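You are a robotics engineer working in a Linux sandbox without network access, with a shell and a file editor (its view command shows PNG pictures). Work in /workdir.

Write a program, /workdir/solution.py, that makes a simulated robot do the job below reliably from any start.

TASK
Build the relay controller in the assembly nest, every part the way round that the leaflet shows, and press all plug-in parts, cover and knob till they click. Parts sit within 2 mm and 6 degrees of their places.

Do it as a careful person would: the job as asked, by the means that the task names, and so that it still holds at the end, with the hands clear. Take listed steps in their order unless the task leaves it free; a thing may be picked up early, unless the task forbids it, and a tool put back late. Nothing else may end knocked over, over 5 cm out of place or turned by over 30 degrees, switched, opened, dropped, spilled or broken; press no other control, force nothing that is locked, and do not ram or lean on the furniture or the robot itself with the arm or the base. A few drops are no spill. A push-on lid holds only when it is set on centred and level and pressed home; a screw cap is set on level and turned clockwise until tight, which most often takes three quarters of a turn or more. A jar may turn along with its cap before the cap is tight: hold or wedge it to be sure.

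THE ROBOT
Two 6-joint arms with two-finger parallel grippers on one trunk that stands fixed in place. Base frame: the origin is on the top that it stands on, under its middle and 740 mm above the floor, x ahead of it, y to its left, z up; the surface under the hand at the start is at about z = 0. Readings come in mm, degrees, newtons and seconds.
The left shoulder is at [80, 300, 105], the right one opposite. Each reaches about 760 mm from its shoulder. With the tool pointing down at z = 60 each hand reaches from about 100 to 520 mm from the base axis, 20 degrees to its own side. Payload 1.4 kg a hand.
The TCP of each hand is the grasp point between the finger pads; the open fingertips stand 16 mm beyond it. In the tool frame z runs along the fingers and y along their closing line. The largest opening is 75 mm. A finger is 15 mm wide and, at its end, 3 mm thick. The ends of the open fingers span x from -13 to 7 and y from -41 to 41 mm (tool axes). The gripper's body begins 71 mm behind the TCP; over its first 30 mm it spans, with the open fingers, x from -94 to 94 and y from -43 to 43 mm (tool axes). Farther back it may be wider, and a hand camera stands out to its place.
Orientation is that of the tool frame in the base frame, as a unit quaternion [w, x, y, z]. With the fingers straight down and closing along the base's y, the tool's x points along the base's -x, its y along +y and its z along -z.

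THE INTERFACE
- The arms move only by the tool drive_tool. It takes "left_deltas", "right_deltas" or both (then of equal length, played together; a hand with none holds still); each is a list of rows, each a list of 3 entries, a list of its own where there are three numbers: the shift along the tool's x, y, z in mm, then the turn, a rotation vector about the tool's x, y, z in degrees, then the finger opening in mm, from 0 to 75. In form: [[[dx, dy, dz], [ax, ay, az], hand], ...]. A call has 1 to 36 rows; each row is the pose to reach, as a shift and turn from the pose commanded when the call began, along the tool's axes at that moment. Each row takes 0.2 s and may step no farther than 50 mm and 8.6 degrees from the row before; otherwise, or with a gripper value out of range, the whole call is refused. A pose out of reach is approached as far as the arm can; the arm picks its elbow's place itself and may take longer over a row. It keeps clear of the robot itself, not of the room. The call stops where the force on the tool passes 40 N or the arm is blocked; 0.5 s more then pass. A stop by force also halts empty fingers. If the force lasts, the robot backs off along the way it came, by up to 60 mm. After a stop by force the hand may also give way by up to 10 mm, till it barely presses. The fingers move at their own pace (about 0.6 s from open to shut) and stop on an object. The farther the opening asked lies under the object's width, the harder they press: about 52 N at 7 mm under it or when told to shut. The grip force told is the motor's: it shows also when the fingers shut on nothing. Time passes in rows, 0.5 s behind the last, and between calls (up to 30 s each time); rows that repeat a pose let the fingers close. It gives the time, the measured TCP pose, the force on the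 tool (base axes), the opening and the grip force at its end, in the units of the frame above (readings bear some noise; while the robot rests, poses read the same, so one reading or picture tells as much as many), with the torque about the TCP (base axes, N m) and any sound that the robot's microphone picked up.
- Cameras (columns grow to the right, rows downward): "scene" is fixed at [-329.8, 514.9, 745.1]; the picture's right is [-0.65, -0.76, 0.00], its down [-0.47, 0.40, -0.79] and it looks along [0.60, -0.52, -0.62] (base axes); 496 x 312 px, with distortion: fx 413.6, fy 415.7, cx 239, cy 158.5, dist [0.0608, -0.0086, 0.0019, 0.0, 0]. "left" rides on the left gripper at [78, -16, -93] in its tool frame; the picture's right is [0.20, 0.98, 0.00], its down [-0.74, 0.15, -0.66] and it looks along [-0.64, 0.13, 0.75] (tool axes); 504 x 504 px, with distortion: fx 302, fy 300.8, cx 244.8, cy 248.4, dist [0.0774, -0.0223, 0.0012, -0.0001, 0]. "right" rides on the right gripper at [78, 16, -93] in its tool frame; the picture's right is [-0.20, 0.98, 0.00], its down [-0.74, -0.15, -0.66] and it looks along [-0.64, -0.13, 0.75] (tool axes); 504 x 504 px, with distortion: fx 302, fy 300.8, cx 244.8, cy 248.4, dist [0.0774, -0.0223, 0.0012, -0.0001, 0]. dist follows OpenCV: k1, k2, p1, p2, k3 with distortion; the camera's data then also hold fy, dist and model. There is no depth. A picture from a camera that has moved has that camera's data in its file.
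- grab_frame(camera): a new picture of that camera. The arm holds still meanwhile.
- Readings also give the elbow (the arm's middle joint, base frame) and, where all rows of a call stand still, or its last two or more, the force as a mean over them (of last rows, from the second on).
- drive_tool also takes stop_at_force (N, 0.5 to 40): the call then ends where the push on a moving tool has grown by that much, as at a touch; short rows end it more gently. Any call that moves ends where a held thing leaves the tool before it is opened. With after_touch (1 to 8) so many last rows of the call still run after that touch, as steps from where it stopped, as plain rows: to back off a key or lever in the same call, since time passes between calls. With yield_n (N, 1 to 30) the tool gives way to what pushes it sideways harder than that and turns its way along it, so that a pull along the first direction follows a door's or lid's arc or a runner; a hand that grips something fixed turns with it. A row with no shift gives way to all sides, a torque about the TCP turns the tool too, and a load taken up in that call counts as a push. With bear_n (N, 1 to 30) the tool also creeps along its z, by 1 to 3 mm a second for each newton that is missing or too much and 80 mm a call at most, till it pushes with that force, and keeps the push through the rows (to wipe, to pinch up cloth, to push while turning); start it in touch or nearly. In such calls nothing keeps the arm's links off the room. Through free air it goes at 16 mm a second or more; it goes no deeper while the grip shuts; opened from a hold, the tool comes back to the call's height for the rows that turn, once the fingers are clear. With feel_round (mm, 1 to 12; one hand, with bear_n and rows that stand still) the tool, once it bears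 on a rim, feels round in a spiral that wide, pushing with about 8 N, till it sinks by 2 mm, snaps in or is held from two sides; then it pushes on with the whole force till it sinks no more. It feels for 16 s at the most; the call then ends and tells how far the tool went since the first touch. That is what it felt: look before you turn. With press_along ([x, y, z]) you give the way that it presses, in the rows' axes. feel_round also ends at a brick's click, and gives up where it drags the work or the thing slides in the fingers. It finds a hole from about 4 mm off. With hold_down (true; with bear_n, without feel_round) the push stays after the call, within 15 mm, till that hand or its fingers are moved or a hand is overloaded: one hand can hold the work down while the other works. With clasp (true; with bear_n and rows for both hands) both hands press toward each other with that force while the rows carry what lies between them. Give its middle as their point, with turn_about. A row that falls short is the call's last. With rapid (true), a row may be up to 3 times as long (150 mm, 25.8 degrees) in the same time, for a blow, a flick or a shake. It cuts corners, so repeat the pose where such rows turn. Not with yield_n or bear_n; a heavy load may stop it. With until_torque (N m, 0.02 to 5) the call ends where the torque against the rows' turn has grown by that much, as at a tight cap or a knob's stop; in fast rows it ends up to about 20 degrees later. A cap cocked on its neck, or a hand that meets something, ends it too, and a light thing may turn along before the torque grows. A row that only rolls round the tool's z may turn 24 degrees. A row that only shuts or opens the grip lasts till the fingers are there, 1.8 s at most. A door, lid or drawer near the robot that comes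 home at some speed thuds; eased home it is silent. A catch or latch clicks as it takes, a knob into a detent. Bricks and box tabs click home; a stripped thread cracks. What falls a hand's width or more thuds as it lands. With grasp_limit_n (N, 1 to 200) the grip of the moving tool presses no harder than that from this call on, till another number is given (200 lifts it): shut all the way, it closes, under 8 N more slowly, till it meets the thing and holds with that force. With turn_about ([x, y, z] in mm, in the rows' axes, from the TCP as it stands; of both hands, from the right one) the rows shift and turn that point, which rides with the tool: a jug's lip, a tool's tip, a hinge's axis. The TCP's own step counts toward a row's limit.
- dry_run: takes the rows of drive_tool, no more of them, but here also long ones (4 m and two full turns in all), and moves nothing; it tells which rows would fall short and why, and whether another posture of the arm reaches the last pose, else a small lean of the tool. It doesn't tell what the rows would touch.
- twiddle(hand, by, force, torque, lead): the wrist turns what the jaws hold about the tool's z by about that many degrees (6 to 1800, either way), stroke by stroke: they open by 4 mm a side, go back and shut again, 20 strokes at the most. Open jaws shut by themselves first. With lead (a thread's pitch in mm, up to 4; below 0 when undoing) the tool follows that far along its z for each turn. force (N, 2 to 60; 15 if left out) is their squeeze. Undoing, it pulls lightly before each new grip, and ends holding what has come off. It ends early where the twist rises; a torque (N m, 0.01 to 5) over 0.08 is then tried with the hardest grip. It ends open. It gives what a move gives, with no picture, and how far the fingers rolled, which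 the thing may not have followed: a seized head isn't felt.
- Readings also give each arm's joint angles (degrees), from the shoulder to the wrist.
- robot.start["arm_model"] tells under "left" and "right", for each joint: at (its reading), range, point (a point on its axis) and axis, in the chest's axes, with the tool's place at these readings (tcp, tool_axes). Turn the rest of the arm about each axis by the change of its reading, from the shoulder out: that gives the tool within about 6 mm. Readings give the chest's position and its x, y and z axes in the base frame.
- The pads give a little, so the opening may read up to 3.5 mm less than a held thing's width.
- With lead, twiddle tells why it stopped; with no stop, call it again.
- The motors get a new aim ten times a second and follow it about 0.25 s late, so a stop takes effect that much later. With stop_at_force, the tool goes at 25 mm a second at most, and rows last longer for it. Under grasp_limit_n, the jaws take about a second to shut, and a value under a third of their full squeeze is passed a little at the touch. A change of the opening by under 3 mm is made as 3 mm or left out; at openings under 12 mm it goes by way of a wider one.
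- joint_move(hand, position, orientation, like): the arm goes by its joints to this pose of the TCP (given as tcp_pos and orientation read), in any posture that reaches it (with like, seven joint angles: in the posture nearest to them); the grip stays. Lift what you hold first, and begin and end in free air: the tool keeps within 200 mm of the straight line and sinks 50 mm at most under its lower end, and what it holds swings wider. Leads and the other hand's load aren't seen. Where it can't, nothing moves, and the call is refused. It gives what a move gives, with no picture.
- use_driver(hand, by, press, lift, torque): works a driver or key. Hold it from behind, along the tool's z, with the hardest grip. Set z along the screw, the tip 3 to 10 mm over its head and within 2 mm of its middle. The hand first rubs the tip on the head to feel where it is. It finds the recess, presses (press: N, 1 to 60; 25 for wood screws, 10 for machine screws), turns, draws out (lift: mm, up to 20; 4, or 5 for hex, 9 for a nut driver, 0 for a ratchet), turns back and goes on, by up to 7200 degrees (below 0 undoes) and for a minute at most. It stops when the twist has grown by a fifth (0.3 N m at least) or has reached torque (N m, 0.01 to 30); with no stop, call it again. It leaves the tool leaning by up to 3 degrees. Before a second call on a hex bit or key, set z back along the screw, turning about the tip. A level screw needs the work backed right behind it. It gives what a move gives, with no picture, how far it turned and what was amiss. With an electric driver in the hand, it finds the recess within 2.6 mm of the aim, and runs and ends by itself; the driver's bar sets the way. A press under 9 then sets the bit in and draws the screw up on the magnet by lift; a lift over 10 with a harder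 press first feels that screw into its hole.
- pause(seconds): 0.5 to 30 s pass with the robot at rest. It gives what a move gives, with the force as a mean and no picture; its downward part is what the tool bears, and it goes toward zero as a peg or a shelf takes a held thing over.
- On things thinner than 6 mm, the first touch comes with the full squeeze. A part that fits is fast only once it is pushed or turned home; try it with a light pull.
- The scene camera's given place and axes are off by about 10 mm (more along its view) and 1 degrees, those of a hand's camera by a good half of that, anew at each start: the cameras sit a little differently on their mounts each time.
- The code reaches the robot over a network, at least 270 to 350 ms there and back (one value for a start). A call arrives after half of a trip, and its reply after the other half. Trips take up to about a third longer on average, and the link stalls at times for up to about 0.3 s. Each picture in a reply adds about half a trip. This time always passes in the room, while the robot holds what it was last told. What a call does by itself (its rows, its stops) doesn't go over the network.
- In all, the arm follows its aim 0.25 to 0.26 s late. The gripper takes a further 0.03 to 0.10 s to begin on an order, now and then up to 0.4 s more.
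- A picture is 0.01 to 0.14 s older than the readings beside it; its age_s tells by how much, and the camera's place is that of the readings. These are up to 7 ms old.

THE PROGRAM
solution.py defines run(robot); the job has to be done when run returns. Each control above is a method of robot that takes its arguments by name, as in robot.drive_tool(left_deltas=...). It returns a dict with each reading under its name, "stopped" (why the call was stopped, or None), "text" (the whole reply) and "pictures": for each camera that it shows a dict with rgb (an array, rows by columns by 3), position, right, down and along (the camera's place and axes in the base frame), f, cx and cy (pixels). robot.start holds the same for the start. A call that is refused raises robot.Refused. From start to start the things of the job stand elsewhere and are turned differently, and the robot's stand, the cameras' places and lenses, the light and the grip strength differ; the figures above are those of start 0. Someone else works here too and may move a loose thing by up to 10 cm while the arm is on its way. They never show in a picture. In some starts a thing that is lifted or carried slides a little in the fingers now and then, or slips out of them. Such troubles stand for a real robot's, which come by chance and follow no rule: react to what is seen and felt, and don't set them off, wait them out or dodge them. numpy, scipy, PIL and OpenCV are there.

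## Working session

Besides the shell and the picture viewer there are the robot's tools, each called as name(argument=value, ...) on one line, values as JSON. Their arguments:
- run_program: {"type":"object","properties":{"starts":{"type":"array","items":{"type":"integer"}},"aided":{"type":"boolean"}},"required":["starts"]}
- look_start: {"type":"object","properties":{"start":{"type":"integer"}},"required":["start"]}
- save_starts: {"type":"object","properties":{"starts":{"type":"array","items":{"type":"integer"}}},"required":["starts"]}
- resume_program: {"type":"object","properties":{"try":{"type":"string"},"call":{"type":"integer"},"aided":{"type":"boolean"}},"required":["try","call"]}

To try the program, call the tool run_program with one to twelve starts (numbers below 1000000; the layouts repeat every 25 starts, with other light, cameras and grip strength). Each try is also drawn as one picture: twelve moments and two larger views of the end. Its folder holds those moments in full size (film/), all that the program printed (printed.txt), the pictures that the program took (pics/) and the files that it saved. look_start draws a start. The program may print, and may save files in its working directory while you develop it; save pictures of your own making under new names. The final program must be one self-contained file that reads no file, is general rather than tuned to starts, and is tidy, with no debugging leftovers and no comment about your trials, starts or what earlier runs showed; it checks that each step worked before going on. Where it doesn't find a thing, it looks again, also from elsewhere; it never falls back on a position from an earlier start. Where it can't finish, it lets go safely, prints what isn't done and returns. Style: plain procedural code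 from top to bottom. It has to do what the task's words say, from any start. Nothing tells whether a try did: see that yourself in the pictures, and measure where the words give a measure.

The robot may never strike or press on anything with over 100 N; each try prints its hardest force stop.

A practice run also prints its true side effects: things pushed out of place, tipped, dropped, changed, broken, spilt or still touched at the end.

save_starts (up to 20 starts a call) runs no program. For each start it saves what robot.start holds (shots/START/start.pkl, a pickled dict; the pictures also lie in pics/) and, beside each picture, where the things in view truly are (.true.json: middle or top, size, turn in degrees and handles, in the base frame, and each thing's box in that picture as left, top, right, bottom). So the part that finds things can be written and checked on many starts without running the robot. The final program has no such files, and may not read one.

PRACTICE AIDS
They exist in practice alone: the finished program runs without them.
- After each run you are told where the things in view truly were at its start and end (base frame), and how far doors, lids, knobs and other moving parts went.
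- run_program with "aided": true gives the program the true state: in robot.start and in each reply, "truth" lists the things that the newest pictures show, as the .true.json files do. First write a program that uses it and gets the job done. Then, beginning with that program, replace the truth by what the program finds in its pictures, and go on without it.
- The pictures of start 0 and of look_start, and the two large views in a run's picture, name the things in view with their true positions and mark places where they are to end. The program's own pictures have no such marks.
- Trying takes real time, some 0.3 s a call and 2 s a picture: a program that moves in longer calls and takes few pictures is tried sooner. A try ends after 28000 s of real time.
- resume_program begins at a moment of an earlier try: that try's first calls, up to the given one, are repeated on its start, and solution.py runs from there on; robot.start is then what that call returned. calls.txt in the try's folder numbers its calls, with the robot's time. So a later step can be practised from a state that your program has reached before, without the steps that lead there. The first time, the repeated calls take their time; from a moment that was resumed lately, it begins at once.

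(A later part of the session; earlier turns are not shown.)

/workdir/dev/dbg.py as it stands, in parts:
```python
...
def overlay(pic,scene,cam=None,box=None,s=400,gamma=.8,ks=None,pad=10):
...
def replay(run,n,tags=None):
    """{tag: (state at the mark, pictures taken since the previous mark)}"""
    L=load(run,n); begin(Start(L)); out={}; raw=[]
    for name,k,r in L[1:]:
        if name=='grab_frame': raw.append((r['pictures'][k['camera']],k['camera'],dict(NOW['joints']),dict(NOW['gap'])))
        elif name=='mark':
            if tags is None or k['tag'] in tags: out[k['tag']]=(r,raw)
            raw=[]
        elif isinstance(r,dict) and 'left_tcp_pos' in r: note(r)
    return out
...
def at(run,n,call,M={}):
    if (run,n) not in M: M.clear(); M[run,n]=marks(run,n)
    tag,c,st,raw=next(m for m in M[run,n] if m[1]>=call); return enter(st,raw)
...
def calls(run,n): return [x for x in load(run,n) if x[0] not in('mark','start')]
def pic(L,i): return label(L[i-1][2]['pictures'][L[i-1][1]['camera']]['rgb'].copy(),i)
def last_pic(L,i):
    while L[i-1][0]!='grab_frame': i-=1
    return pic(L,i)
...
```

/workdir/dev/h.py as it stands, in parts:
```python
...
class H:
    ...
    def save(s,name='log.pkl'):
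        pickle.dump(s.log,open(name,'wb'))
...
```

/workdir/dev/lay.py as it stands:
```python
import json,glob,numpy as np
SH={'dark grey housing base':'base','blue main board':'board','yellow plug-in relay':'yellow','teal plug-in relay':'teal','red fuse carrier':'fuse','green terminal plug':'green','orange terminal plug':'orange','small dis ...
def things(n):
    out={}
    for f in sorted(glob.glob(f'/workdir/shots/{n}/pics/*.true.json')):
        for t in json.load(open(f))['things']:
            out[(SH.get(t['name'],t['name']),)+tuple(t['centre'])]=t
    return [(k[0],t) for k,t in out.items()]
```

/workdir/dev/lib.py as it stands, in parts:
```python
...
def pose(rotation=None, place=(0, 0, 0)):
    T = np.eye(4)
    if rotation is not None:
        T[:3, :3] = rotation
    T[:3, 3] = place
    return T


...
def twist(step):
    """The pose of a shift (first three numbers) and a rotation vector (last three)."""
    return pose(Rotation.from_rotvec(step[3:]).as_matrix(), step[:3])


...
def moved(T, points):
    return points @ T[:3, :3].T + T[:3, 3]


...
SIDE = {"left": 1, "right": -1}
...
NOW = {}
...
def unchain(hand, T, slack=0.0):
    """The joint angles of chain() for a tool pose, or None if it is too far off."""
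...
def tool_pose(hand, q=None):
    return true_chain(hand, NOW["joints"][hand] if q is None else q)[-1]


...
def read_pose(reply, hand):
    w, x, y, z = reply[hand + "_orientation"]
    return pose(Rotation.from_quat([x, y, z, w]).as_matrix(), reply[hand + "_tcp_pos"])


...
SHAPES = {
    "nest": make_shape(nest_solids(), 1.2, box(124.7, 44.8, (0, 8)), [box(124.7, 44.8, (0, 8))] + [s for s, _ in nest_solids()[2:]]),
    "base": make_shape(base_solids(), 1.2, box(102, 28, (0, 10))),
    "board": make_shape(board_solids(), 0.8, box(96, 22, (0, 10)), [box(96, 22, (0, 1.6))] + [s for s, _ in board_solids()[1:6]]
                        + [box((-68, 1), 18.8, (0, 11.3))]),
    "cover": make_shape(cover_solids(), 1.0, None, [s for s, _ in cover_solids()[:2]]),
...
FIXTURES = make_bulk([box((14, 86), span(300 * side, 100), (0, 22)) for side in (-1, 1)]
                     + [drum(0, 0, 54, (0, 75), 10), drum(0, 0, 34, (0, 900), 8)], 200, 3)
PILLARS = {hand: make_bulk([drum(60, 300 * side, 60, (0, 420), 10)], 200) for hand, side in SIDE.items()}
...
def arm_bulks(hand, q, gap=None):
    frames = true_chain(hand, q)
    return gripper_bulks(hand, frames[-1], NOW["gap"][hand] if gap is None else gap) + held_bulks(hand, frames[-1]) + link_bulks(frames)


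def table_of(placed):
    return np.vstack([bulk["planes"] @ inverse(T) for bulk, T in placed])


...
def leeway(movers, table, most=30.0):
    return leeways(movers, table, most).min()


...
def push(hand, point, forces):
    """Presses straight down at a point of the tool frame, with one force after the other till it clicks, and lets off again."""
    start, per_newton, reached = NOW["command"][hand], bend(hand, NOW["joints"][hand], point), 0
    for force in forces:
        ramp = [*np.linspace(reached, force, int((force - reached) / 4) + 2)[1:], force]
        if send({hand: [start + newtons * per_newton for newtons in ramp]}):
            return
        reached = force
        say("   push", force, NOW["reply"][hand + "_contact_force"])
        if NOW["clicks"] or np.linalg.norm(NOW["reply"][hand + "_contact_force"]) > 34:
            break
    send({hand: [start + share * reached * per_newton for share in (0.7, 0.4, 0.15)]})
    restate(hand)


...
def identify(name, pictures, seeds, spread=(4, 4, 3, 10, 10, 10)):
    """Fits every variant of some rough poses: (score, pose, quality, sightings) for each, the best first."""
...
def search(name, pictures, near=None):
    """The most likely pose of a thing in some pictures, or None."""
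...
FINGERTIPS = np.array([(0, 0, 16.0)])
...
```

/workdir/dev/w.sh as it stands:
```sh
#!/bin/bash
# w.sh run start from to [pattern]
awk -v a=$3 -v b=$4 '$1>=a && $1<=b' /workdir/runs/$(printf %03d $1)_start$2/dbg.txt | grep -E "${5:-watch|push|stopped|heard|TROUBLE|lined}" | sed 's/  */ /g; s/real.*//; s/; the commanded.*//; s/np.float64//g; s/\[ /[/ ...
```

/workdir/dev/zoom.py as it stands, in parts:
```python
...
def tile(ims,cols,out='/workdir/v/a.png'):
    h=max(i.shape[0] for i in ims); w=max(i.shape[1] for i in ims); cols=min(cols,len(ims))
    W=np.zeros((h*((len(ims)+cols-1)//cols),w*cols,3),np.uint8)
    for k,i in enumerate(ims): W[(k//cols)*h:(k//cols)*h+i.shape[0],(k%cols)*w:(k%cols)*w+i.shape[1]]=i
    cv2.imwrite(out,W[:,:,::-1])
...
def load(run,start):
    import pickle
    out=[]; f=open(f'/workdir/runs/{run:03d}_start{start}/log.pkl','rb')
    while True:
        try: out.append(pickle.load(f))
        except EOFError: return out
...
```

View /workdir/runs/021_start209/film.png

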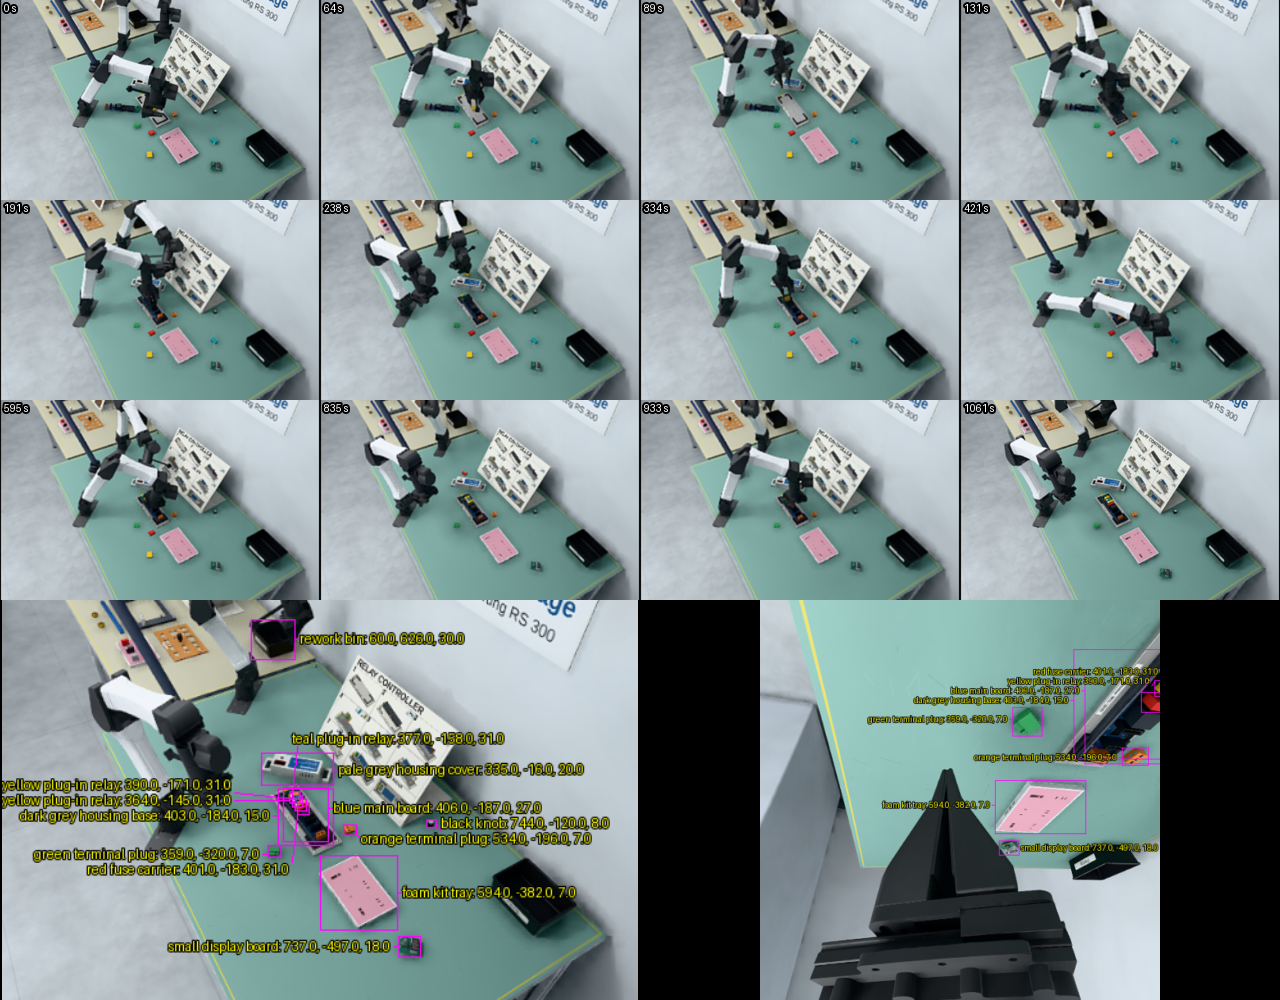

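```bash
cd /workdir/dev; cat > /tmp/a.py <<'E'
from dbg import *
L=calls(21,209)
def show(a,b,h='right'):
    for i in range(a,b+1):
        n,k,r=L[i-1]
        if n=='grab_frame': print(i,'grab',k); continue
        if isinstance(r,str): print(i,n,r); continue
        q=unchain(h,read_pose(r,h),1)
        rows=k.get(h+'_deltas')
        print(i,n,len(rows) if rows else '',np.round(r[h+'_tcp_pos']),np.degrees(q).round(1),np.round(r[h+'_contact_force']),(r['stopped'] or '')[:40], '|', r['text'][:110].replace('\n',' ') if 'short' in r['text'] or 'reach' in r['text'] else '')
show(181,186); show(205,222); show(496,546)
E
python /dev/stdin < /tmp/a.py
```

```text
Traceback (most recent call last):
ModuleNotFoundError: No module named 'dbg'
```

```bash
cd /workdir/dev; python - < /tmp/a.py
```

```text
181 grab {'camera': 'right'}
182 drive_tool 36 [ 758. -318.   89.] [-5.5 66.4 30.4 32.8 88.3 90.3] [ 1. -1.  1.]  | 
183 joint_move  [ 753. -318.   63.] [-5.5 67.5 32.  33.  88.2 90.3] [-4.  0. -2.]  | 
184 drive_tool 1 [ 754. -319.   68.] [-5.5 67.7 30.7 34.  88.6 90.6] [-10.   1.  -2.]  | 
185 grab {'camera': 'right'}
186 drive_tool 6 [ 713. -339.   93.] [-8.3 56.4 43.7 37.6 85.9 91.8] [-6.  1. -1.]  | 
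205 grab {'camera': 'right'}
206 drive_tool 14 [ 735. -304.   74.] [ -6.3  63.5  36.9  33.6  51.4 -84.7] [ 4. -0. -1.]  | 
207 joint_move  [ 736. -304.   72.] [ -6.2  64.   36.4  33.6  51.4 -84.8] [-8.  1. -2.]  | 
208 drive_tool 1 [ 735. -305.   70.] [ -6.3  64.   36.4  34.2  51.5 -84.7] [ 2. -0.  0.]  | 
209 grab {'camera': 'right'}
210 drive_tool 30 [ 719. -300.   53.] [-5.4 67.1 29.8 38.3 79.4 47.4] [ 7. -0. -0.] stopped in row 25 (right hand): the forc | 
211 joint_move  [ 720. -299.   54.] [-5.3 67.1 29.6 37.9 79.5 47.5] [ 3. -1.  1.]  | 
212 joint_move  [ 720. -299.   54.] [-5.3 66.8 30.3 37.7 79.5 47.4] [-8.  1. -2.]  | 
213 drive_tool 11 [ 712. -334.   81.] [-7.9 57.6 43.2 38.3 85.8 92. ] [-11.   2.  -2.]  | 
214 grab {'camera': 'right'}
215 drive_tool 30 [ 742. -307.   80.] [ -6.5  65.4  32.7  34.7  51.3 -85.2] [ 3. -1. -1.]  | 
216 joint_move  [ 741. -308.   79.] [ -6.6  65.7  32.1  35.5  51.2 -85.3] [-0.  0.  0.]  | 
217 drive_tool 1 [ 736. -308.   66.] [ -6.6  66.1  32.8  36.5  51.2 -85. ] [11. -2.  0.]  | 
218 grab {'camera': 'right'}
219 drive_tool 13 [ 748. -312.   70.] [  3.9  55.7  63.4  -0.7  95.4 -83.4] [-1.  1.  0.]  | 
220 grab {'camera': 'right'}
221 drive_tool 3 [ 744. -308.   51.] [  4.4  56.2  67.   -4.5  95.7 -83.4] [-2. -0.  1.]  | 
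222 drive_tool 3 [ 745. -308.   45.] [  4.3  56.9  67.4  -6.   95.7 -83.4] [-0. -0.  0.]  | 
496 grab {'camera': 'right'}
497 drive_tool 10 [ 736. -502.   72.] [-24.5  71.3  30.8  25.8  70.3 104.3] [-5.  3.  1.]  | 
498 joint_move  [ 736. -503.   74.] [-24.5  71.3  30.6  26.   70.3 104.1] [-10.   5.  -1.]  | 
499 drive_tool 1 [ 736. -502.   71.] [-24.5  71.3  31.   25.8  70.3 104.2] [-8.  3.  0.]  | 
500 joint_move  [ 737. -502.   69.] [-24.4  72.   30.1  26.2  70.3 104.3] [ 8. -3. -1.]  | 
501 drive_tool 8 [ 680. -521.   79.] [-27.   64.9  31.3  45.9  75.1  99.9] [ 7. -4.  0.]  | 
502 grab {'camera': 'right'}
503 drive_tool 15 [ 758. -515.  106.] [-13.5  61.9  55.6 -12.5 120.2  89. ] [ 1. -1.  0.]  | 
504 grab {'camera': 'right'}
505 drive_tool 13 [ 750. -501.   94.] [-18.1  68.8  28.2  18.3  90.3  32.7] [-8.  3.  0.]  | 
506 joint_move  [ 750. -500.   92.] [-18.   69.   27.9  18.8  90.2  32.5] [-8.  3. -1.]  | 
507 drive_tool 2 [ 744. -499.   71.] [-18.1  70.   28.4  20.5  90.2  32.7] [-11.   3.  -1.]  | 
508 grab {'camera': 'right'}
509 drive_tool 1 [ 747. -498.   60.] [-18.   70.7  29.8  18.   90.   32.8] [-10.   3.  -1.] stopped in row 1 (right hand): the force | 
510 joint_move  [ 748. -499.   67.] [-17.9  70.1  29.9  17.6  90.3  32.9] [-5.  1. -0.]  | 
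511 drive_tool 15 [ 705. -566.   53.] [-31.2  73.6  29.5  27.8  65.9 102.4] [-11.   7.  -5.]  | 
512 joint_move  [ 701. -562.   29.] [-31.1  76.3  27.4  30.9  66.  102.4] [ 0.  2. -0.] stopped (right hand): the force on the t | 
513 drive_tool 3 [ 710. -566.   86.] [-31.1  72.3  27.   28.1  65.5 102.9] [-8.  5. -2.]  | 
514 joint_move  [ 706. -564.   60.] [-31.1  73.9  27.7  28.9  65.5 103. ] [ 2. -2. -1.]  | 
515 drive_tool 1 [ 712. -568.   92.] [-31.2  72.5  26.4  27.2  65.5 102.9] [-17.  10.  -4.]  | 
516 joint_move  [ 710. -567.   74.] [-31.2  73.4  27.2  27.4  65.6 103. ] [0. 0. 0.]  | 
517 drive_tool 2 [ 708. -567.   71.] [-31.3  73.   28.4  27.2  65.3 102.9] [-24.  15.  -5.]  | 
518 joint_move  [ 710. -567.   79.] [-31.2  73.1  27.1  27.4  65.3 102.8] [ 3. -3.  0.]  | 
519 drive_tool 2 [ 709. -568.   81.] [-31.3  73.1  26.5  28.2  65.5 102.8] [-20.  13.  -3.]  | 
520 joint_move  [ 704. -564.   49.] [-31.3  74.4  28.6  28.8  65.5 102.8] [ 1. -0. -2.]  | 
521 drive_tool 3 [ 702. -564.   44.] [-31.3  74.2  29.4  29.1  65.4 102.5] [-2.  1. -3.] stopped in row 3 (right hand): the force | 
522 joint_move  [ 701. -564.   42.] [-31.3  74.1  30.   28.6  65.5 102.5] [ 8. -5. -1.]  | 
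523 joint_move  [ 701. -564.   42.] [-31.4  73.9  30.4  28.3  65.6 102.5] [-10.   6.   1.]  | 
524 drive_tool 3 [ 712. -570.   92.] [-31.4  72.8  25.9  27.2  65.4 102.6] [-1.  1. -1.]  | 
525 joint_move  [ 709. -568.   72.] [-31.3  73.8  26.8  27.6  65.5 102.7] [-1.  1. -2.]  | 
526 drive_tool 2 [ 705. -565.   52.] [-31.2  74.2  28.5  28.6  65.6 102.6] [ 7. -4. -1.] stopped in row 2 (right hand): the force | 
527 joint_move  [ 706. -564.   51.] [-31.1  74.   29.3  27.4  65.7 102.7] [-0. -0.  1.]  | 
528 joint_move  [ 704. -564.   43.] [-31.2  74.2  30.1  27.2  65.6 102.5] [ 8. -6. -1.]  | 
529 drive_tool 3 [ 712. -571.   97.] [-31.3  72.4  26.   26.7  65.5 102.8] [-13.   8.  -1.]  | 
530 joint_move  [ 705. -566.   65.] [-31.3  72.5  29.9  27.4  65.5 102.8] [-25.  15.  -4.]  | 
531 drive_tool 2 [ 710. -570.   83.] [-31.4  72.8  27.1  26.9  65.6 103. ] [-2.  2. -2.]  | 
532 joint_move  [ 710. -570.   81.] [-31.3  73.4  26.   27.9  65.6 102.9] [-3.  3.  0.]  | 
533 drive_tool 1 [ 709. -569.   82.] [-31.4  72.3  28.   27.1  65.5 102.9] [-20.  13.  -4.]  | 
534 joint_move  [ 707. -567.   70.] [-31.2  73.1  27.9  28.4  65.7 102.9] [ 7. -3. -1.]  | 
535 drive_tool 2 [ 708. -569.   69.] [-31.4  73.5  27.8  27.4  65.6 102.9] [-2.  2. -2.]  | 
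536 joint_move  [ 706. -567.   57.] [-31.3  74.1  28.2  27.9  65.7 102.8] [10. -6. -1.]  | 
537 drive_tool 2 [ 710. -570.   86.] [-31.4  72.2  27.8  26.8  65.6 102.8] [-20.  14.  -4.]  | 
538 joint_move  [ 705. -564.   50.] [-31.2  73.9  29.3  28.1  65.7 102.6] [ 8. -6.  0.] stopped (right hand): the force on the t | 
539 drive_tool 3 [ 709. -567.   80.] [-31.2  72.1  28.6  27.3  65.8 102.9] [-7.  3. -1.]  | 
540 joint_move  [ 709. -567.   75.] [-31.2  73.6  26.3  28.6  65.5 102.7] [ 2. -0. -1.]  | 
541 drive_tool 1 [ 710. -570.   86.] [-31.4  72.5  27.3  26.9  65.5 102.9] [-24.  16.  -4.]  | 
542 joint_move  [ 710. -568.   80.] [-31.3  72.7  27.9  26.9  65.5 103. ] [ 7. -3.  1.]  | 
543 drive_tool 1 [ 707. -568.   68.] [-31.4  73.1  28.5  27.6  65.4 102.7] [-26.  16.  -5.]  | 
544 joint_move  [ 702. -563.   41.] [-31.2  74.1  30.4  28.1  65.5 102.6] [ 7. -6. -0.] stopped (right hand): the force on the t | 
545 drive_tool  [ 703. -564.   40.] [-31.2  74.4  30.2  27.7  65.6 102.6] [ 6. -5. -1.]  | 
546 drive_tool 16 [ 217. -373.  209.] [-25.5 -24.9 103.9  82.3  89.3  -0.2] [ 0. -0.  1.]  | 
```

```bash
cd /workdir/dev; python - <<'E'
from dbg import *
import glob,re,gc
rows=[]
for d in sorted(glob.glob('../runs/0[12][0-9]_start*')):
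    run,n=map(int,re.findall(r'(\d+)_start(\d+)',d)[0])
    if run<19: continue
    try: L=load(run,n)
    except Exception as e: continue
    cmd={}
    for name,k,r in L[1:]:
        if isinstance(r,str) or name in('mark','grab_frame'): continue
        if name=='joint_move':
            w,x,y,z=k['orientation']; cmd[k['hand']]=pose(Rotation.from_quat([x,y,z,w]).as_matrix(),k['position'])
            if r['stopped']: cmd.pop(k['hand'])
        elif name=='drive_tool':
            for h in SIDE:
                R=k.get(h+'_deltas')
                if R and h in cmd:
                    if r['stopped']: cmd.pop(h); continue
                    cmd[h]=cmd[h]@twist(np.r_[R[-1][0],np.radians(R[-1][1])])
                    T=read_pose(r,h); q=unchain(h,T,1)
                    if len(R)>=6 and np.linalg.norm(R[-1][0])>30: rows.append((run,n,np.degrees(q[1]),np.degrees(q[2]),*(T[:3,3]-cmd[h][:3,3]),np.linalg.norm(r[h+'_contact_force'])))
    del L; gc.collect()
A=np.array(rows); np.save('/tmp/ends.npy',A)
for lo,hi in [(20,30),(30,34),(34,38),(38,42),(42,46),(46,50),(50,56),(56,64),(64,75),(75,90),(90,130)]:
    B=A[(A[:,3]>=lo)&(A[:,3]<hi)]
    if len(B): print(lo,hi,len(B),'lean',B[:,2].mean().round(),'|dz| med/90/max',np.percentile(np.abs(B[:,6]),[50,90,100]).round(1),'F',np.percentile(B[:,7],[50,90,100]).round(1))
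print(A[A[:,3]<46].round(0))
E
```

```text
20 30 6 lean 69.0 |dz| med/90/max [13.1 32.1 42.5] F [ 7.3 12.3 14.1]
30 34 9 lean 66.0 |dz| med/90/max [ 4.3 27.9 44.3] F [ 5.9 10.8 11.4]
34 38 8 lean 58.0 |dz| med/90/max [ 3.9 14.  30.8] F [ 8.2 11.5 12.5]
38 42 8 lean 60.0 |dz| med/90/max [  3.1  58.  118.9] F [ 6.3 15.1 25.2]
42 46 18 lean 52.0 |dz| med/90/max [ 2.3 34.9 84.6] F [ 7.6 10.3 22. ]
46 50 13 lean 51.0 |dz| med/90/max [ 2.2 29.5 91.5] F [ 5.5 11.1 22.5]
50 56 47 lean 49.0 |dz| med/90/max [  2.6  10.1 128.5] F [ 4.6  9.6 24.5]
56 64 61 lean 43.0 |dz| med/90/max [  2.1  93.9 128.3] F [ 5.7 23.5 26.2]
64 75 105 lean 36.0 |dz| med/90/max [ 2.4 65.4 99.2] F [ 4.2 23.5 26. ]
75 90 235 lean 23.0 |dz| med/90/max [  2.1  61.3 108.1] F [ 4.  24.8 28.5]
90 130 900 lean -6.0 |dz| med/90/max [ 1.2 38.1 98.5] F [ 2.5 22.5 29.2]
[[ 19.  17.  74.  29.   1.  -2.  11.   3.]
 [ 19.  17.  76.  33.  12.  -1.  44.   3.]
 [ 19.  17.  64.  46.  25.  -2.  65.   8.]
 [ 19.   3.  61.  44.   0.   1.  -3.   8.]
 [ 19.   3.  65.  32.  -0.  -1.  -1.  11.]
 [ 19.   3.  66.  35.  12.  -1.  31.   9.]
 [ 19.   9.  55.  45.  -1.   3.  -1.   9.]
 [ 19.   9.  67.  29.   4.   0.  15.  11.]
 [ 19.   9.  66.  39.  11.  -1.  32.   6.]
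 [ 20. 101.  57.  38.  -1.   2.   1.  10.]
 [ 20. 101.  56.  41.   1.  -1.   3.   3.]
 [ 20. 115.  57.  38.   2.  -2.   5.  11.]
 [ 20. 115.  60.  32.   0.  -1.   2.   1.]
 [ 20. 120.  52.  45.  -0.  -1.   2.   5.]
 [ 20. 120.  60.  35.  -0.   1.   1.  10.]
 [ 20. 120.  49.  44.  -1.   0.   2.   8.]
 [ 20. 120.  51.  44.  38.  21.  22.   6.]
 [ 20. 122.  54.  37.  -2.  -2.   1.   5.]
 [ 21. 200.  54.  44.  -1.  -1.   2.  10.]
 [ 21. 200.  59.  37.  -1.   1.  -1.   8.]
 [ 21. 200.  55.  32.  -1.  -0.   4.  11.]
 [ 21. 200.  52.  45.  16. -33.  85.  22.]
 [ 21. 200.  49.  43.  -1.   1.   4.   1.]
 [ 21. 202.  55.  42.   2.  -2.   1.   9.]
 [ 21. 202.  29.  44.   0.  -2.   2.   1.]
 [ 21. 202.  57.  39.  -1.   0.   3.   7.]
 [ 21. 202.  69.  30.  -1.  -1.  -4.   4.]
 [ 21. 203.  52.  44.   3.  -0.   5.   2.]
 [ 21. 203.  64.  27.   3.  -0.   2.   7.]
 [ 21. 203.  57.  40.  30.  48. 119.  25.]
 [ 21. 203.  64.  40.  -1.  -1.  -3.  11.]
 [ 21. 203.  53.  37.  -2.   2.   3.   4.]
 [ 21. 209.  66.  30.   4.  -3.  24.   2.]
 [ 21. 209.  56.  44.   4.   0.  13.   6.]
 [ 21. 209.  66.  33.   3.  -1.   7.  10.]
 [ 21. 209.  63.  37.   1.  -0.   6.   4.]
 [ 21. 209.  58.  43.  -1.   1.   1.  11.]
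 [ 21. 209.  65.  33.   5.  -0.  10.   3.]
 [ 21. 209.  51.  34.  -2.   1.   7.  13.]
 [ 21. 209.  68.  39.   1.   3.   7.   6.]
 [ 21. 209.  71.  31.  -0.   0.   1.   6.]
 [ 21. 209.  65.  31.   1.   4.   1.   8.]
 [ 21. 209.  69.  28.   5.  -0.  22.   8.]
 [ 21. 209.  74.  29.  -8.   7. -42.  14.]
 [ 21. 215.  50.  46.   0.  -3.  -2.   7.]
 [ 21. 215.  53.  46.  -0.  -0.  -0.  10.]
 [ 21. 215.  51.  45.  -1.  -0.   2.   3.]
 [ 21. 215.  53.  44.  -0.   2.   2.   1.]
 [ 21. 222.  56.  39.   1.   1.   2.   1.]]
```

```bash
cd /workdir/dev; ./w.sh 21 203 296 322 '.' | cut -c1-170; ./w.sh 21 203 772 800 '.'; python - <<'E'
from dbg import *
L=calls(21,203)
def show(a,b,h='right'):
    for i in range(a,b+1):
        n,k,r=L[i-1]
        if n=='grab_frame': print(i,'grab',k); continue
        if isinstance(r,str): print(i,n,r); continue
        q=unchain(h,read_pose(r,h),1)
        rows=k.get(h+'_deltas')
        print(i,n,len(rows) if rows else '',np.round(r[h+'_tcp_pos']),np.degrees(q).round(1),np.round(r[h+'_contact_force']),(r['stopped'] or '')[:40], '|', r['text'][:110].replace('\n',' ') if 'short' in r['text'] or 'reach' in r['text'] else '')
show(296,316); show(776,795,'left')
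E
```

```text
 298 552 teal relay 1 right q 0.50 lead 6 [97.2 182.2 7.3] [-0.97 0.21 0.12]
 300 558 short by 68
 302 560 TROUBLE the right arm was stopped on its way: None
 302 560 ## trouble teal relay 
 305 564 teal relay 1 right q 0.66 lead 20 [94. 183.1 6.3] [1. -0.01 -0.02]
 307 572 teal relay 2 right q 0.61 lead 23 [92.4 181.6 9.7] [1. -0.01 -0.01]
 309 582 teal relay 3 right q 0.63 lead 4 [92.2 181.9 9.8] [1. -0.01 -0.01]
 311 591 short by 50
 311 591 REFUSED joint_move it found no way there; nothing moved
 313 593 TROUBLE the right arm was stopped on its way: None
 313 593 ## trouble teal relay 
 316 597 teal relay 1 right q 0.68 lead 20 [95.9 181.8 8.9] [1. 0. -0.03]
 318 606 teal relay 2 right q 0.64 lead 21 [93.6 181.1 9.7] [1. -0.01 -0.01]
 320 614 teal relay 3 right q 0.65 lead 35 [93.1 181.4 9.8] [1. -0.02 -0. ]
 320 614 carry teal relay None None
 320 614 move teal relay ('left', (85.72953483684603), array([414.53, 75.7 , 6.25])) False
 772 1311 ## built display 
 775 1328 short by 8
 778 1330 cover 1 left q 0.87 lead 2001 [759.5 288.2 -0.7] [-0. -0.01 1. ]
 778 1330 carry cover None None
 778 1330 move cover [] ('left', (50.0), array([-57.45, 48.21, 0. ]))
 781 1340 settled 0 [0.13 0.67 -2.08]
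 786 1351 cover 1 left q 0.58 lead 420 [711.8 298.6 -0.1] [-0.03 -0. 1. ]
 786 1351 carry cover None None
 786 1351 move cover [] ('left', (42.0), array([-57.45, 48.21, 0. ]))
 787 1360 short by 9
 791 1364 settled 0 [-0.24 0.15 -0.46]
 796 1374 cover blank 0.25
 798 1381 cover blank 0.31
296 drive_tool  [424. 107. 103.] [35.  39.9 72.7 26.3 48.8 27.5] [-1. -1. -0.]  | 
297 drive_tool 9 [172. 169.  75.] [61.1 40.  74.4 51.8 54.9 65.5] [ 2.  2. -0.]  | 
298 grab {'camera': 'right'}
299 drive_tool  [172. 169.  74.] [61.1 40.  74.4 51.7 54.9 65.5] [ 0.  1. -0.]  | 
300 drive_tool 8 [162. 218.  69.] [74.4 47.  52.9 65.8 91.  93.1] [2. 6. 2.]  | t: 557.9 left_tcp_pos: [158.1, 438.4, 199.3] left_orientation: [0.156, -0.451, 0.875, 0.081] left_contact_forc
301 joint_move  [161. 219.  70.] [74.4 47.1 52.6 66.  90.8 93.1] [0. 0. 1.]  | 
302 joint_move  [161. 218.  70.] [74.4 47.1 52.7 66.  90.8 93.1] [-0. -1. -0.]  | 
303 drive_tool  [161. 219.  70.] [74.4 47.1 52.6 66.  90.8 93.1] [-0. -1. -0.]  | 
304 drive_tool 7 [131. 188. 100.] [76.1 38.8 60.  62.  85.7 54. ] [1. 2. 1.]  | 
305 grab {'camera': 'right'}
306 drive_tool 26 [124. 241.  78.] [ 78.5  41.3  63.5  50.2  60.2 -82.8] [0. 1. 1.]  | 
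307 grab {'camera': 'right'}
308 drive_tool 29 [131. 212.  76.] [ 73.7  47.7  52.7  57.6  58.7 -15.8] [1. 1. 1.]  | 
309 grab {'camera': 'right'}
310 drive_tool  [131. 212.  75.] [ 73.7  47.7  52.8  57.5  58.7 -15.8] [-0. -1.  0.]  | 
311 drive_tool 23 [139. 224.  98.] [78.5 46.1 47.8 67.9 95.7 83.1] [-0. -2. -1.]  | t: 590.6 left_tcp_pos: [155.4, 436.9, 198.2] left_orientation: [0.155, -0.456, 0.873, 0.079] left_contact_forc
312 joint_move it found no way there; nothing moved
313 drive_tool 5 [139. 224.  98.] [78.5 46.1 47.8 67.9 95.7 82.9] [-1. -3. -2.]  | t: 592.0 left_tcp_pos: [155.4, 436.9, 198.1] left_orientation: [0.155, -0.456, 0.873, 0.079] left_contact_forc
314 joint_move  [140. 224.  98.] [78.4 46.2 47.6 68.  95.6 83. ] [-0. -0.  0.]  | 
315 drive_tool  [140. 224.  98.] [78.4 46.1 47.7 68.  95.6 83. ] [1. 0. 1.]  | 
316 drive_tool 6 [125. 187. 100.] [76.8 38.  61.2 61.4 85.8 54.3] [-2. -7. -3.]  | 
776 drive_tool 19 [696. 260.  85.] [  9.3  43.   81.2  -1.5  97.  -92.2] [-4.  1. -0.]  | 
777 joint_move  [696. 260.  86.] [  9.4  43.   81.3  -1.8  97.1 -92.2] [-5.  1. -1.]  | 
778 drive_tool 1 [698. 259.  84.] [  9.4  43.6  80.4  -1.2  97.1 -92.3] [-6.  0.  1.]  | 
779 grab {'camera': 'left'}
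780 drive_tool 33 [758. 279.  77.] [-2.7 63.6 40.3 23.1 86.5 85.2] [-11.  -2.  -1.]  | 
781 grab {'camera': 'left'}
782 drive_tool 1 [760. 278.  71.] [-2.6 64.3 40.2 22.2 86.7 85.4] [-6. -0. -0.]  | 
783 drive_tool 3 [761. 279.  62.] [-2.7 64.8 41.7 19.9 86.5 85.3] [-2.  1.  1.]  | 
784 drive_tool 24 [708. 326.  62.] [-8.4 48.9 73.   3.  81.1 81.6] [ 4.  1. -0.]  | 
785 drive_tool 3 [692. 327.  86.] [-8.8 43.5 76.9  4.9 80.6 81.5] [ 4.  1. -1.]  | 
786 drive_tool 7 [663. 339.  90.] [ -9.4  41.4  70.9  29.2  83.5 109.5] [7. 2. 1.]  | 
787 grab {'camera': 'left'}
788 drive_tool 35 [716. 288.  84.] [  5.6  53.4  53.   27.7  93.  -87.8] [-5.  1. -0.]  | 
789 joint_move  [716. 288.  84.] [  5.6  53.4  52.9  27.8  92.9 -87.9] [ 2. -1.  1.]  | 
790 drive_tool 1 [715. 288.  84.] [  5.7  53.7  52.2  28.5  93.2 -88. ] [-3.  1. -1.]  | 
791 grab {'camera': 'left'}
792 drive_tool 2 [716. 288.  71.] [  5.7  54.3  53.8  26.7  93.1 -88.3] [-1.  0.  0.]  | 
793 drive_tool 3 [716. 289.  64.] [  5.5  54.4  55.5  24.5  93.  -88.2] [-5.  0.  0.]  | 
794 drive_tool 23 [659. 339.  59.] [  0.1  39.4  83.3  12.1  88.8 -92.2] [-2. -0. -2.]  | 
795 drive_tool 3 [645. 340.  87.] [  0.1  34.5  84.5  16.   88.9 -92.1] [ 3. -1. -1.]  | 
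```

```bash
cd /workdir/dev; python - <<'E'
from dbg import *
L=calls(21,203)
print(L[299][2]['text'][-700:]); print(L[310][2]['text'][-500:])
at(21,203,302)
for i in (297,300,304,306,308,311):
    r=L[i-1][2]; qr=unchain('right',read_pose(r,'right'),1); ql=unchain('left',read_pose(r,'left'),1)
    A=arm_bulks('right',qr,0); B=arm_bulks('left',ql,0)
    print(i,np.degrees(ql).round(),'to left arm',leeway(A,table_of(B),200).round(),'pillar',leeway(A,table_of([(PILLARS['left'],np.eye(4))]),200).round(),'fix',leeway(A[:-6]+A[-4:],table_of([(FIXTURES,np.eye(4))]),200).round())
ims=[pic(L,i) for i in (779,781,787,791)]
k=796
ims+= [last_pic(L,i) for i in (797,799,802,805)]
tile(ims,4) if 0 else cv2.imwrite('../v/a.png',np.vstack([np.hstack([cv2.resize(i,(380,380)) for i in ims[j:j+4]]) for j in (0,4)])[...,::-1])
E
```

```text
.0
left_joint angles: [-54.6, -27.8, 0.0, 107.9, 79.7, 90.1, -0.1]
left_elbow: [0.1, 216.1, 338.0]
right_tcp_pos: [161.9, 218.4, 69.1]
right_orientation: [0.022, 0.162, 0.979, 0.123]
right_contact_force: [2.1, 6.2, 2.3]
right_ft_torque: [-0.08, 0.1, -0.01]
right_finger_gap: 0.0
right_grip_force: 29.0
right_joint angles: [74.4, 47.0, 0.0, 52.9, 65.8, 91.0, 93.1]
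right_elbow: [117.0, -95.0, 285.0]
right hand out of reach, approached as far as the arm can: row 6 (row 6: the arm would meet the other arm; short by 3.0 mm and 3.0 degrees)
right joints allow a turn about the tool's z of: [0.0, -40.0]
chest position: [-0.1, -0.1, 104.9]
chest axes: [[1.0, 0.0, 0.0], [0.0, 1.0, 0.0], [0.0, 0.0, 1.0]]
: [-0.1, -2.1, -0.6]
right_ft_torque: [0.0, 0.03, 0.0]
right_finger_gap: 0.0
right_grip_force: 29.1
right_joint angles: [78.5, 46.1, 0.0, 47.7, 68.0, 95.7, 83.0]
right_elbow: [101.9, -94.0, 288.2]
right hand out of reach, approached as far as the arm can: row 20 (row 20: the arm would meet the other arm; short by 5.0 mm and 4.0 degrees)
right joints allow a turn about the tool's z of: [0.0, -30.0]
chest position: [-0.1, -0.1, 104.9]
chest axes: [[1.0, 0.0, 0.0], [0.0, 1.0, 0.0], [0.0, 0.0, 1.0]]
297 [-25. -28. 108.  80.  90.  -0.] to left arm 108.0 pillar 100.0 fix 63.0
300 [-55. -28. 108.  80.  90.  -0.] to left arm -18.0 pillar -10.0 fix 53.0
304 [-85. -10.  90.  80.  90.  -0.] to left arm 36.0 pillar 39.0 fix 48.0
306 [-85. -10.  90.  80.  90.  -0.] to left arm 6.0 pillar -14.0 fix 28.0
308 [-85. -10.  90.  80.  90.  -0.] to left arm 5.0 pillar 7.0 fix 28.0
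311 [-55. -28. 108.  80.  90.  -0.] to left arm -2.0 pillar 12.0 fix 34.0
```

View /workdir/v/a.png

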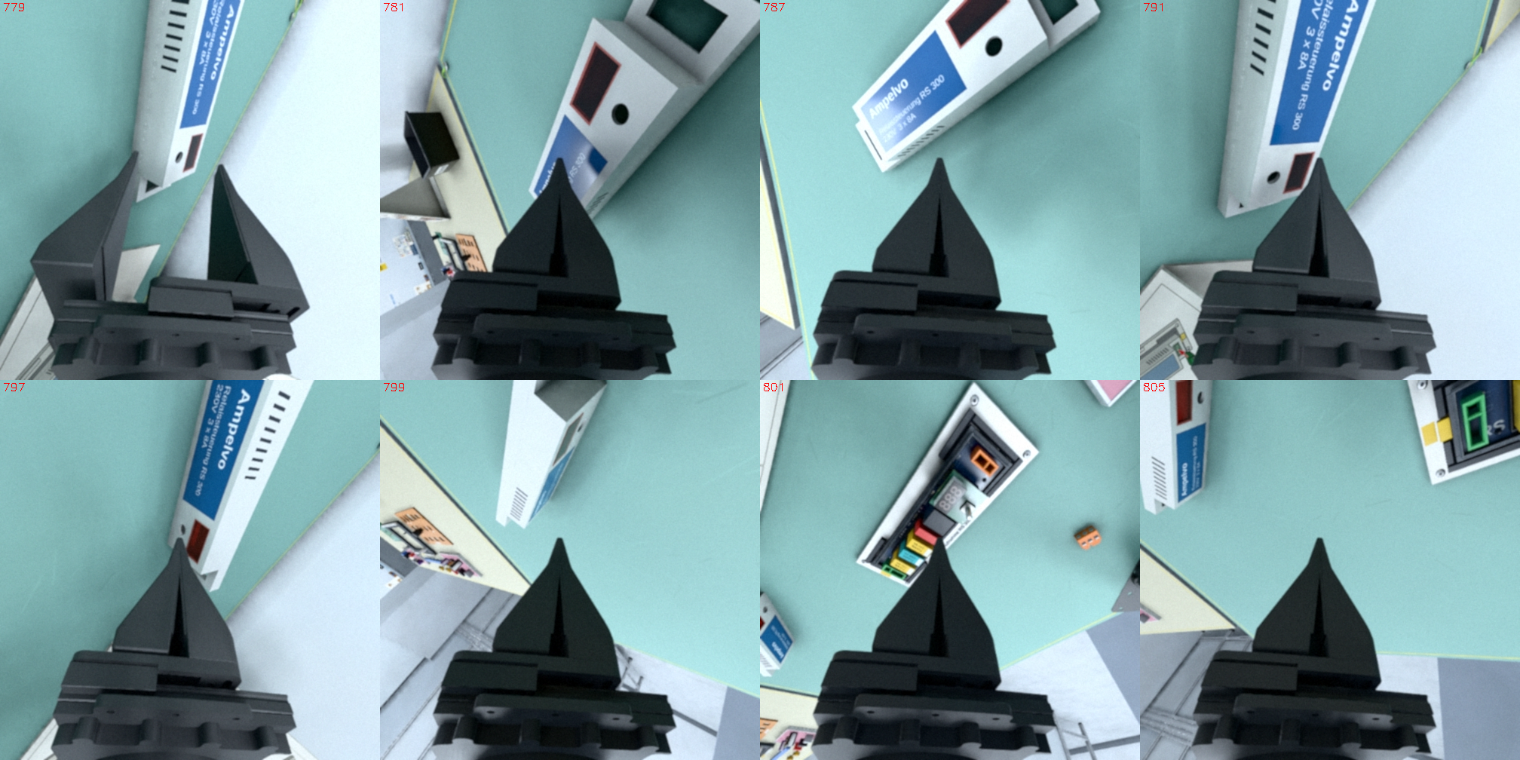

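```bash
cd /workdir/dev; python - <<'E'
from dbg import *
P=at(21,203,800)
print(len(P),[p['hand'] for p in P[:6]])
L=calls(21,203)
ims=[]
for k,T in [(0,(759.5,288.2,-.7)),(1,(759.5,288.2,-.7)),(2,(711.8,298.6,0)),(3,(711.8,298.6,0)),(4,None)]:
    p=P[k]
    NOW['things'].pop('cover',None)
    S=search('cover',[p],(np.array([730,300,20]),150))
    if S is None: print(k,None); continue
    r=identify('cover',[p],[S])[0]
    print(k,r[2].round(2),r[1][:3,3],np.degrees(np.arctan2(r[1][1,0],r[1][0,0])).round(),r[1][2,:3])
    ims.append(overlay(p,[(SHAPES['cover'],r[1])],box=(0,0,504,504),s=400))
for i in (783,784,793,794):
    q=unchain('left',read_pose(L[i-1][2],'left'),1); print(i,moved(tool_pose('left',q),FINGERTIPS))
cv2.imwrite('../v/a.png',np.hstack(ims)[...,::-1])
E
grep -i cover ../runs/021_start203/printed.txt | head
```

```text
48 ['left', 'left', 'left', 'left', 'left', 'left']
0 0.87 [759.5  288.21  -0.35] -105.0 [-0.   -0.01  1.  ]
1 0.79 [760.95 286.87   0.74] -105.0 [ 0.01 -0.    1.  ]
2 0.59 [710.77 294.06  -0.4 ] -101.0 [-0.03 -0.    1.  ]
3 0.86 [716.24 320.95   0.23] -102.0 [-0.   -0.01  1.  ]
4 0.24 [677.96 336.86   4.39] -82.0 [ 0.03 -0.05  1.  ]
783 [[764.46 285.57  40.72]]
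784 [[711.03 330.97  42.23]]
793 [[714.74 296.52  41.34]]
794 [[656.29 344.6   36.72]]
```

View /workdir/v/a.png

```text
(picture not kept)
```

```bash
cd /workdir/dev; cat t_plan.py
```

```text
from dbg import *
import lay; lay.SH['rework bin']='bin'
from lay import things
import pickle
KIND={'yellow':'yellow relay','teal':'teal relay','green':'green plug','orange':'orange plug'}
def setup(n,seed=0):
    class R: start=pickle.load(open(f'/workdir/shots/{n}/start.pkl','rb'))
    begin(R); ch=np.random.default_rng(seed)
    for h in SIDE: NOW['joints'][h]=NOW['command'][h]=PARKINGS[0]; NOW['gap'][h]=0
    for k,t in things(n):
        kind=KIND.get(k,k); name=kind if kind not in NOW['things'] else 'second '+kind
        x,y,z=t['centre']; yaw=t['yaw']
        if kind in TOPPLERS:
            rest=RESTS[kind][ch.integers(2)]; T=shift(x,y,max(t['foot_top_z'][0],z-7.5))@yawed(yaw)@shift(*-moved(rest,SHAPES[kind]['corners'].mean(0))[:2])@rest
        else: T=shift(x,y,t['foot_top_z'][0])@yawed(yaw)@shift(4.35*(kind=='base'))
        record(name,T)
    tray=NOW['things']['tray']['pose']
    if 'leaflet' in NOW['things']:
        l=NOW['things']['leaflet']['pose']
        if l[:3,0]@tray[:3,0]<0: tray=tray@yawed(180)
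    elif tray[0,1]<0: tray=tray@yawed(180)
    record('nest',tray@shift(-270))
    if 'leaflet' not in NOW['things']: record('leaflet',tray@shift(-250,300))
def aside(name,log):
    th=NOW['things'][name]; ways=ways_to_take(th,th['pose'])[:12]
    mv=ways and plan_move(th,ways,seat_of(name),SEATS[name][1][0])
    if mv: log.append('move' +('z' if mv[0]['cost']>=80 else '')); record(name,mv[1]); return True
    d=plan_drag(th)
    if d: log.append('drag%d'%lean_of(d[1])); record(name,shift(*.85*d[2])@th['pose']); return True
    log.append('STUCK')
def post(name,way):
    hand=way['hand']; th=NOW['things'][name]; th.update(grip=inverse(way['tool']),width=way['width']); NOW['held'][hand]=th
    NOW['joints'][hand]=joints_for(hand,raised(seat_of(name),SEATS[name][1][0])@way['tool']); NOW['gap'][hand]=way['width']; follow_hands(); got=[]
    def trav(h,q,o=None):
        if not any(route(h,q,m) is not None for m in (22,14,8)): raise NoWay()
        got.append((h,q))
    lib.travel=trav
    try:
        post_watch(hand,name); h,q=got[0]; eye=(inverse(seat_of(name))@tool_pose(h,q)@camera_seat(h))[:3,3]; own=(way['tool']@camera_seat(hand))[:3,3]
        r=(np.linalg.norm(eye),np.degrees(np.arccos(unit(eye)@unit(own))),np.degrees(np.arcsin(unit(eye)[2])),abs(unit(eye)[0]),1)
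    except IndexError: r=(0,0,0,0,0)
    NOW['held'].clear(); NOW['joints'][hand]=PARKINGS[0]; NOW['gap'][hand]=0; return r
if __name__=='__main__':
  for n in map(int,sys.argv[1:]):
    setup(n); nest=NOW['things']['nest']['pose']; out=[]; zone=table_of([(KEEP_FREE,nest)]); t00=time.time(); V=[]; C=[]
    for name in PARTS[1:]:
        log=[]
        while name in NOW['things'] and len(log)<4 and leeway([(SHAPES[kind_of(name)]['bulk'],NOW['things'][name]['pose'])],zone)<0 and aside(name,log): pass
        if log and log!=['move']: out.append('clear %s:%s'%(name,','.join(log)))
    for name in PARTS:
        t0=time.time(); log=[]
        if name not in NOW['things']: out.append(name+'?'); record(name,shift(0,0,0)@free_places(dict(kind=kind_of(name)),RESTS[kind_of(name)][0])[0])
        p=middle_of(NOW['things'][name])
        for _ in range(6):
            th=NOW['things'][name]; plan=plan_carry(th,ways_to_take(th,th['pose']),seat_of(name),SEATS[name][1][0])
            if plan or not aside(name,log): break
        if log or time.time()-t0>8: out.append('%s(%d,%d):%s %.0fs'%(name,*p[:2],','.join(log),time.time()-t0))
        if plan: w=plan[2] or plan[0]; V.append(post(name,w)); C.append(round(seating_strain(th,w,seat_of(name),SEATS[name][1][0])))
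        record(name,seat_of(name))['built']=True
    V=np.array(V); print(n,'%.0fs'%(time.time()-t00),'; '.join(out),'| view far %d angle %d elev %d x %.1f routes %d'%(V[:,0].max(),V[:,1].min(),V[:,2].max(),V[:,3].max(),V[:,4].min()),C,flush=True)
```

```bash
cd /workdir/dev; python - <<'E'
from ed import *
import inspect,ed; print(inspect.getsource(ed))
E
```

```text
def sub(f,a,b,n=1):
    p='/workdir/src/'+f; s=open(p).read(); assert a in s,(f,a); open(p,'w').write(s.replace(a,b) if n==0 else s.replace(a,b,n))
def between(f,a,b,new):
    p='/workdir/src/'+f; s=open(p).read(); i=s.index(a); j=s.index(b,i) if b else len(s); open(p,'w').write(s[:i]+new+s[j:])
```

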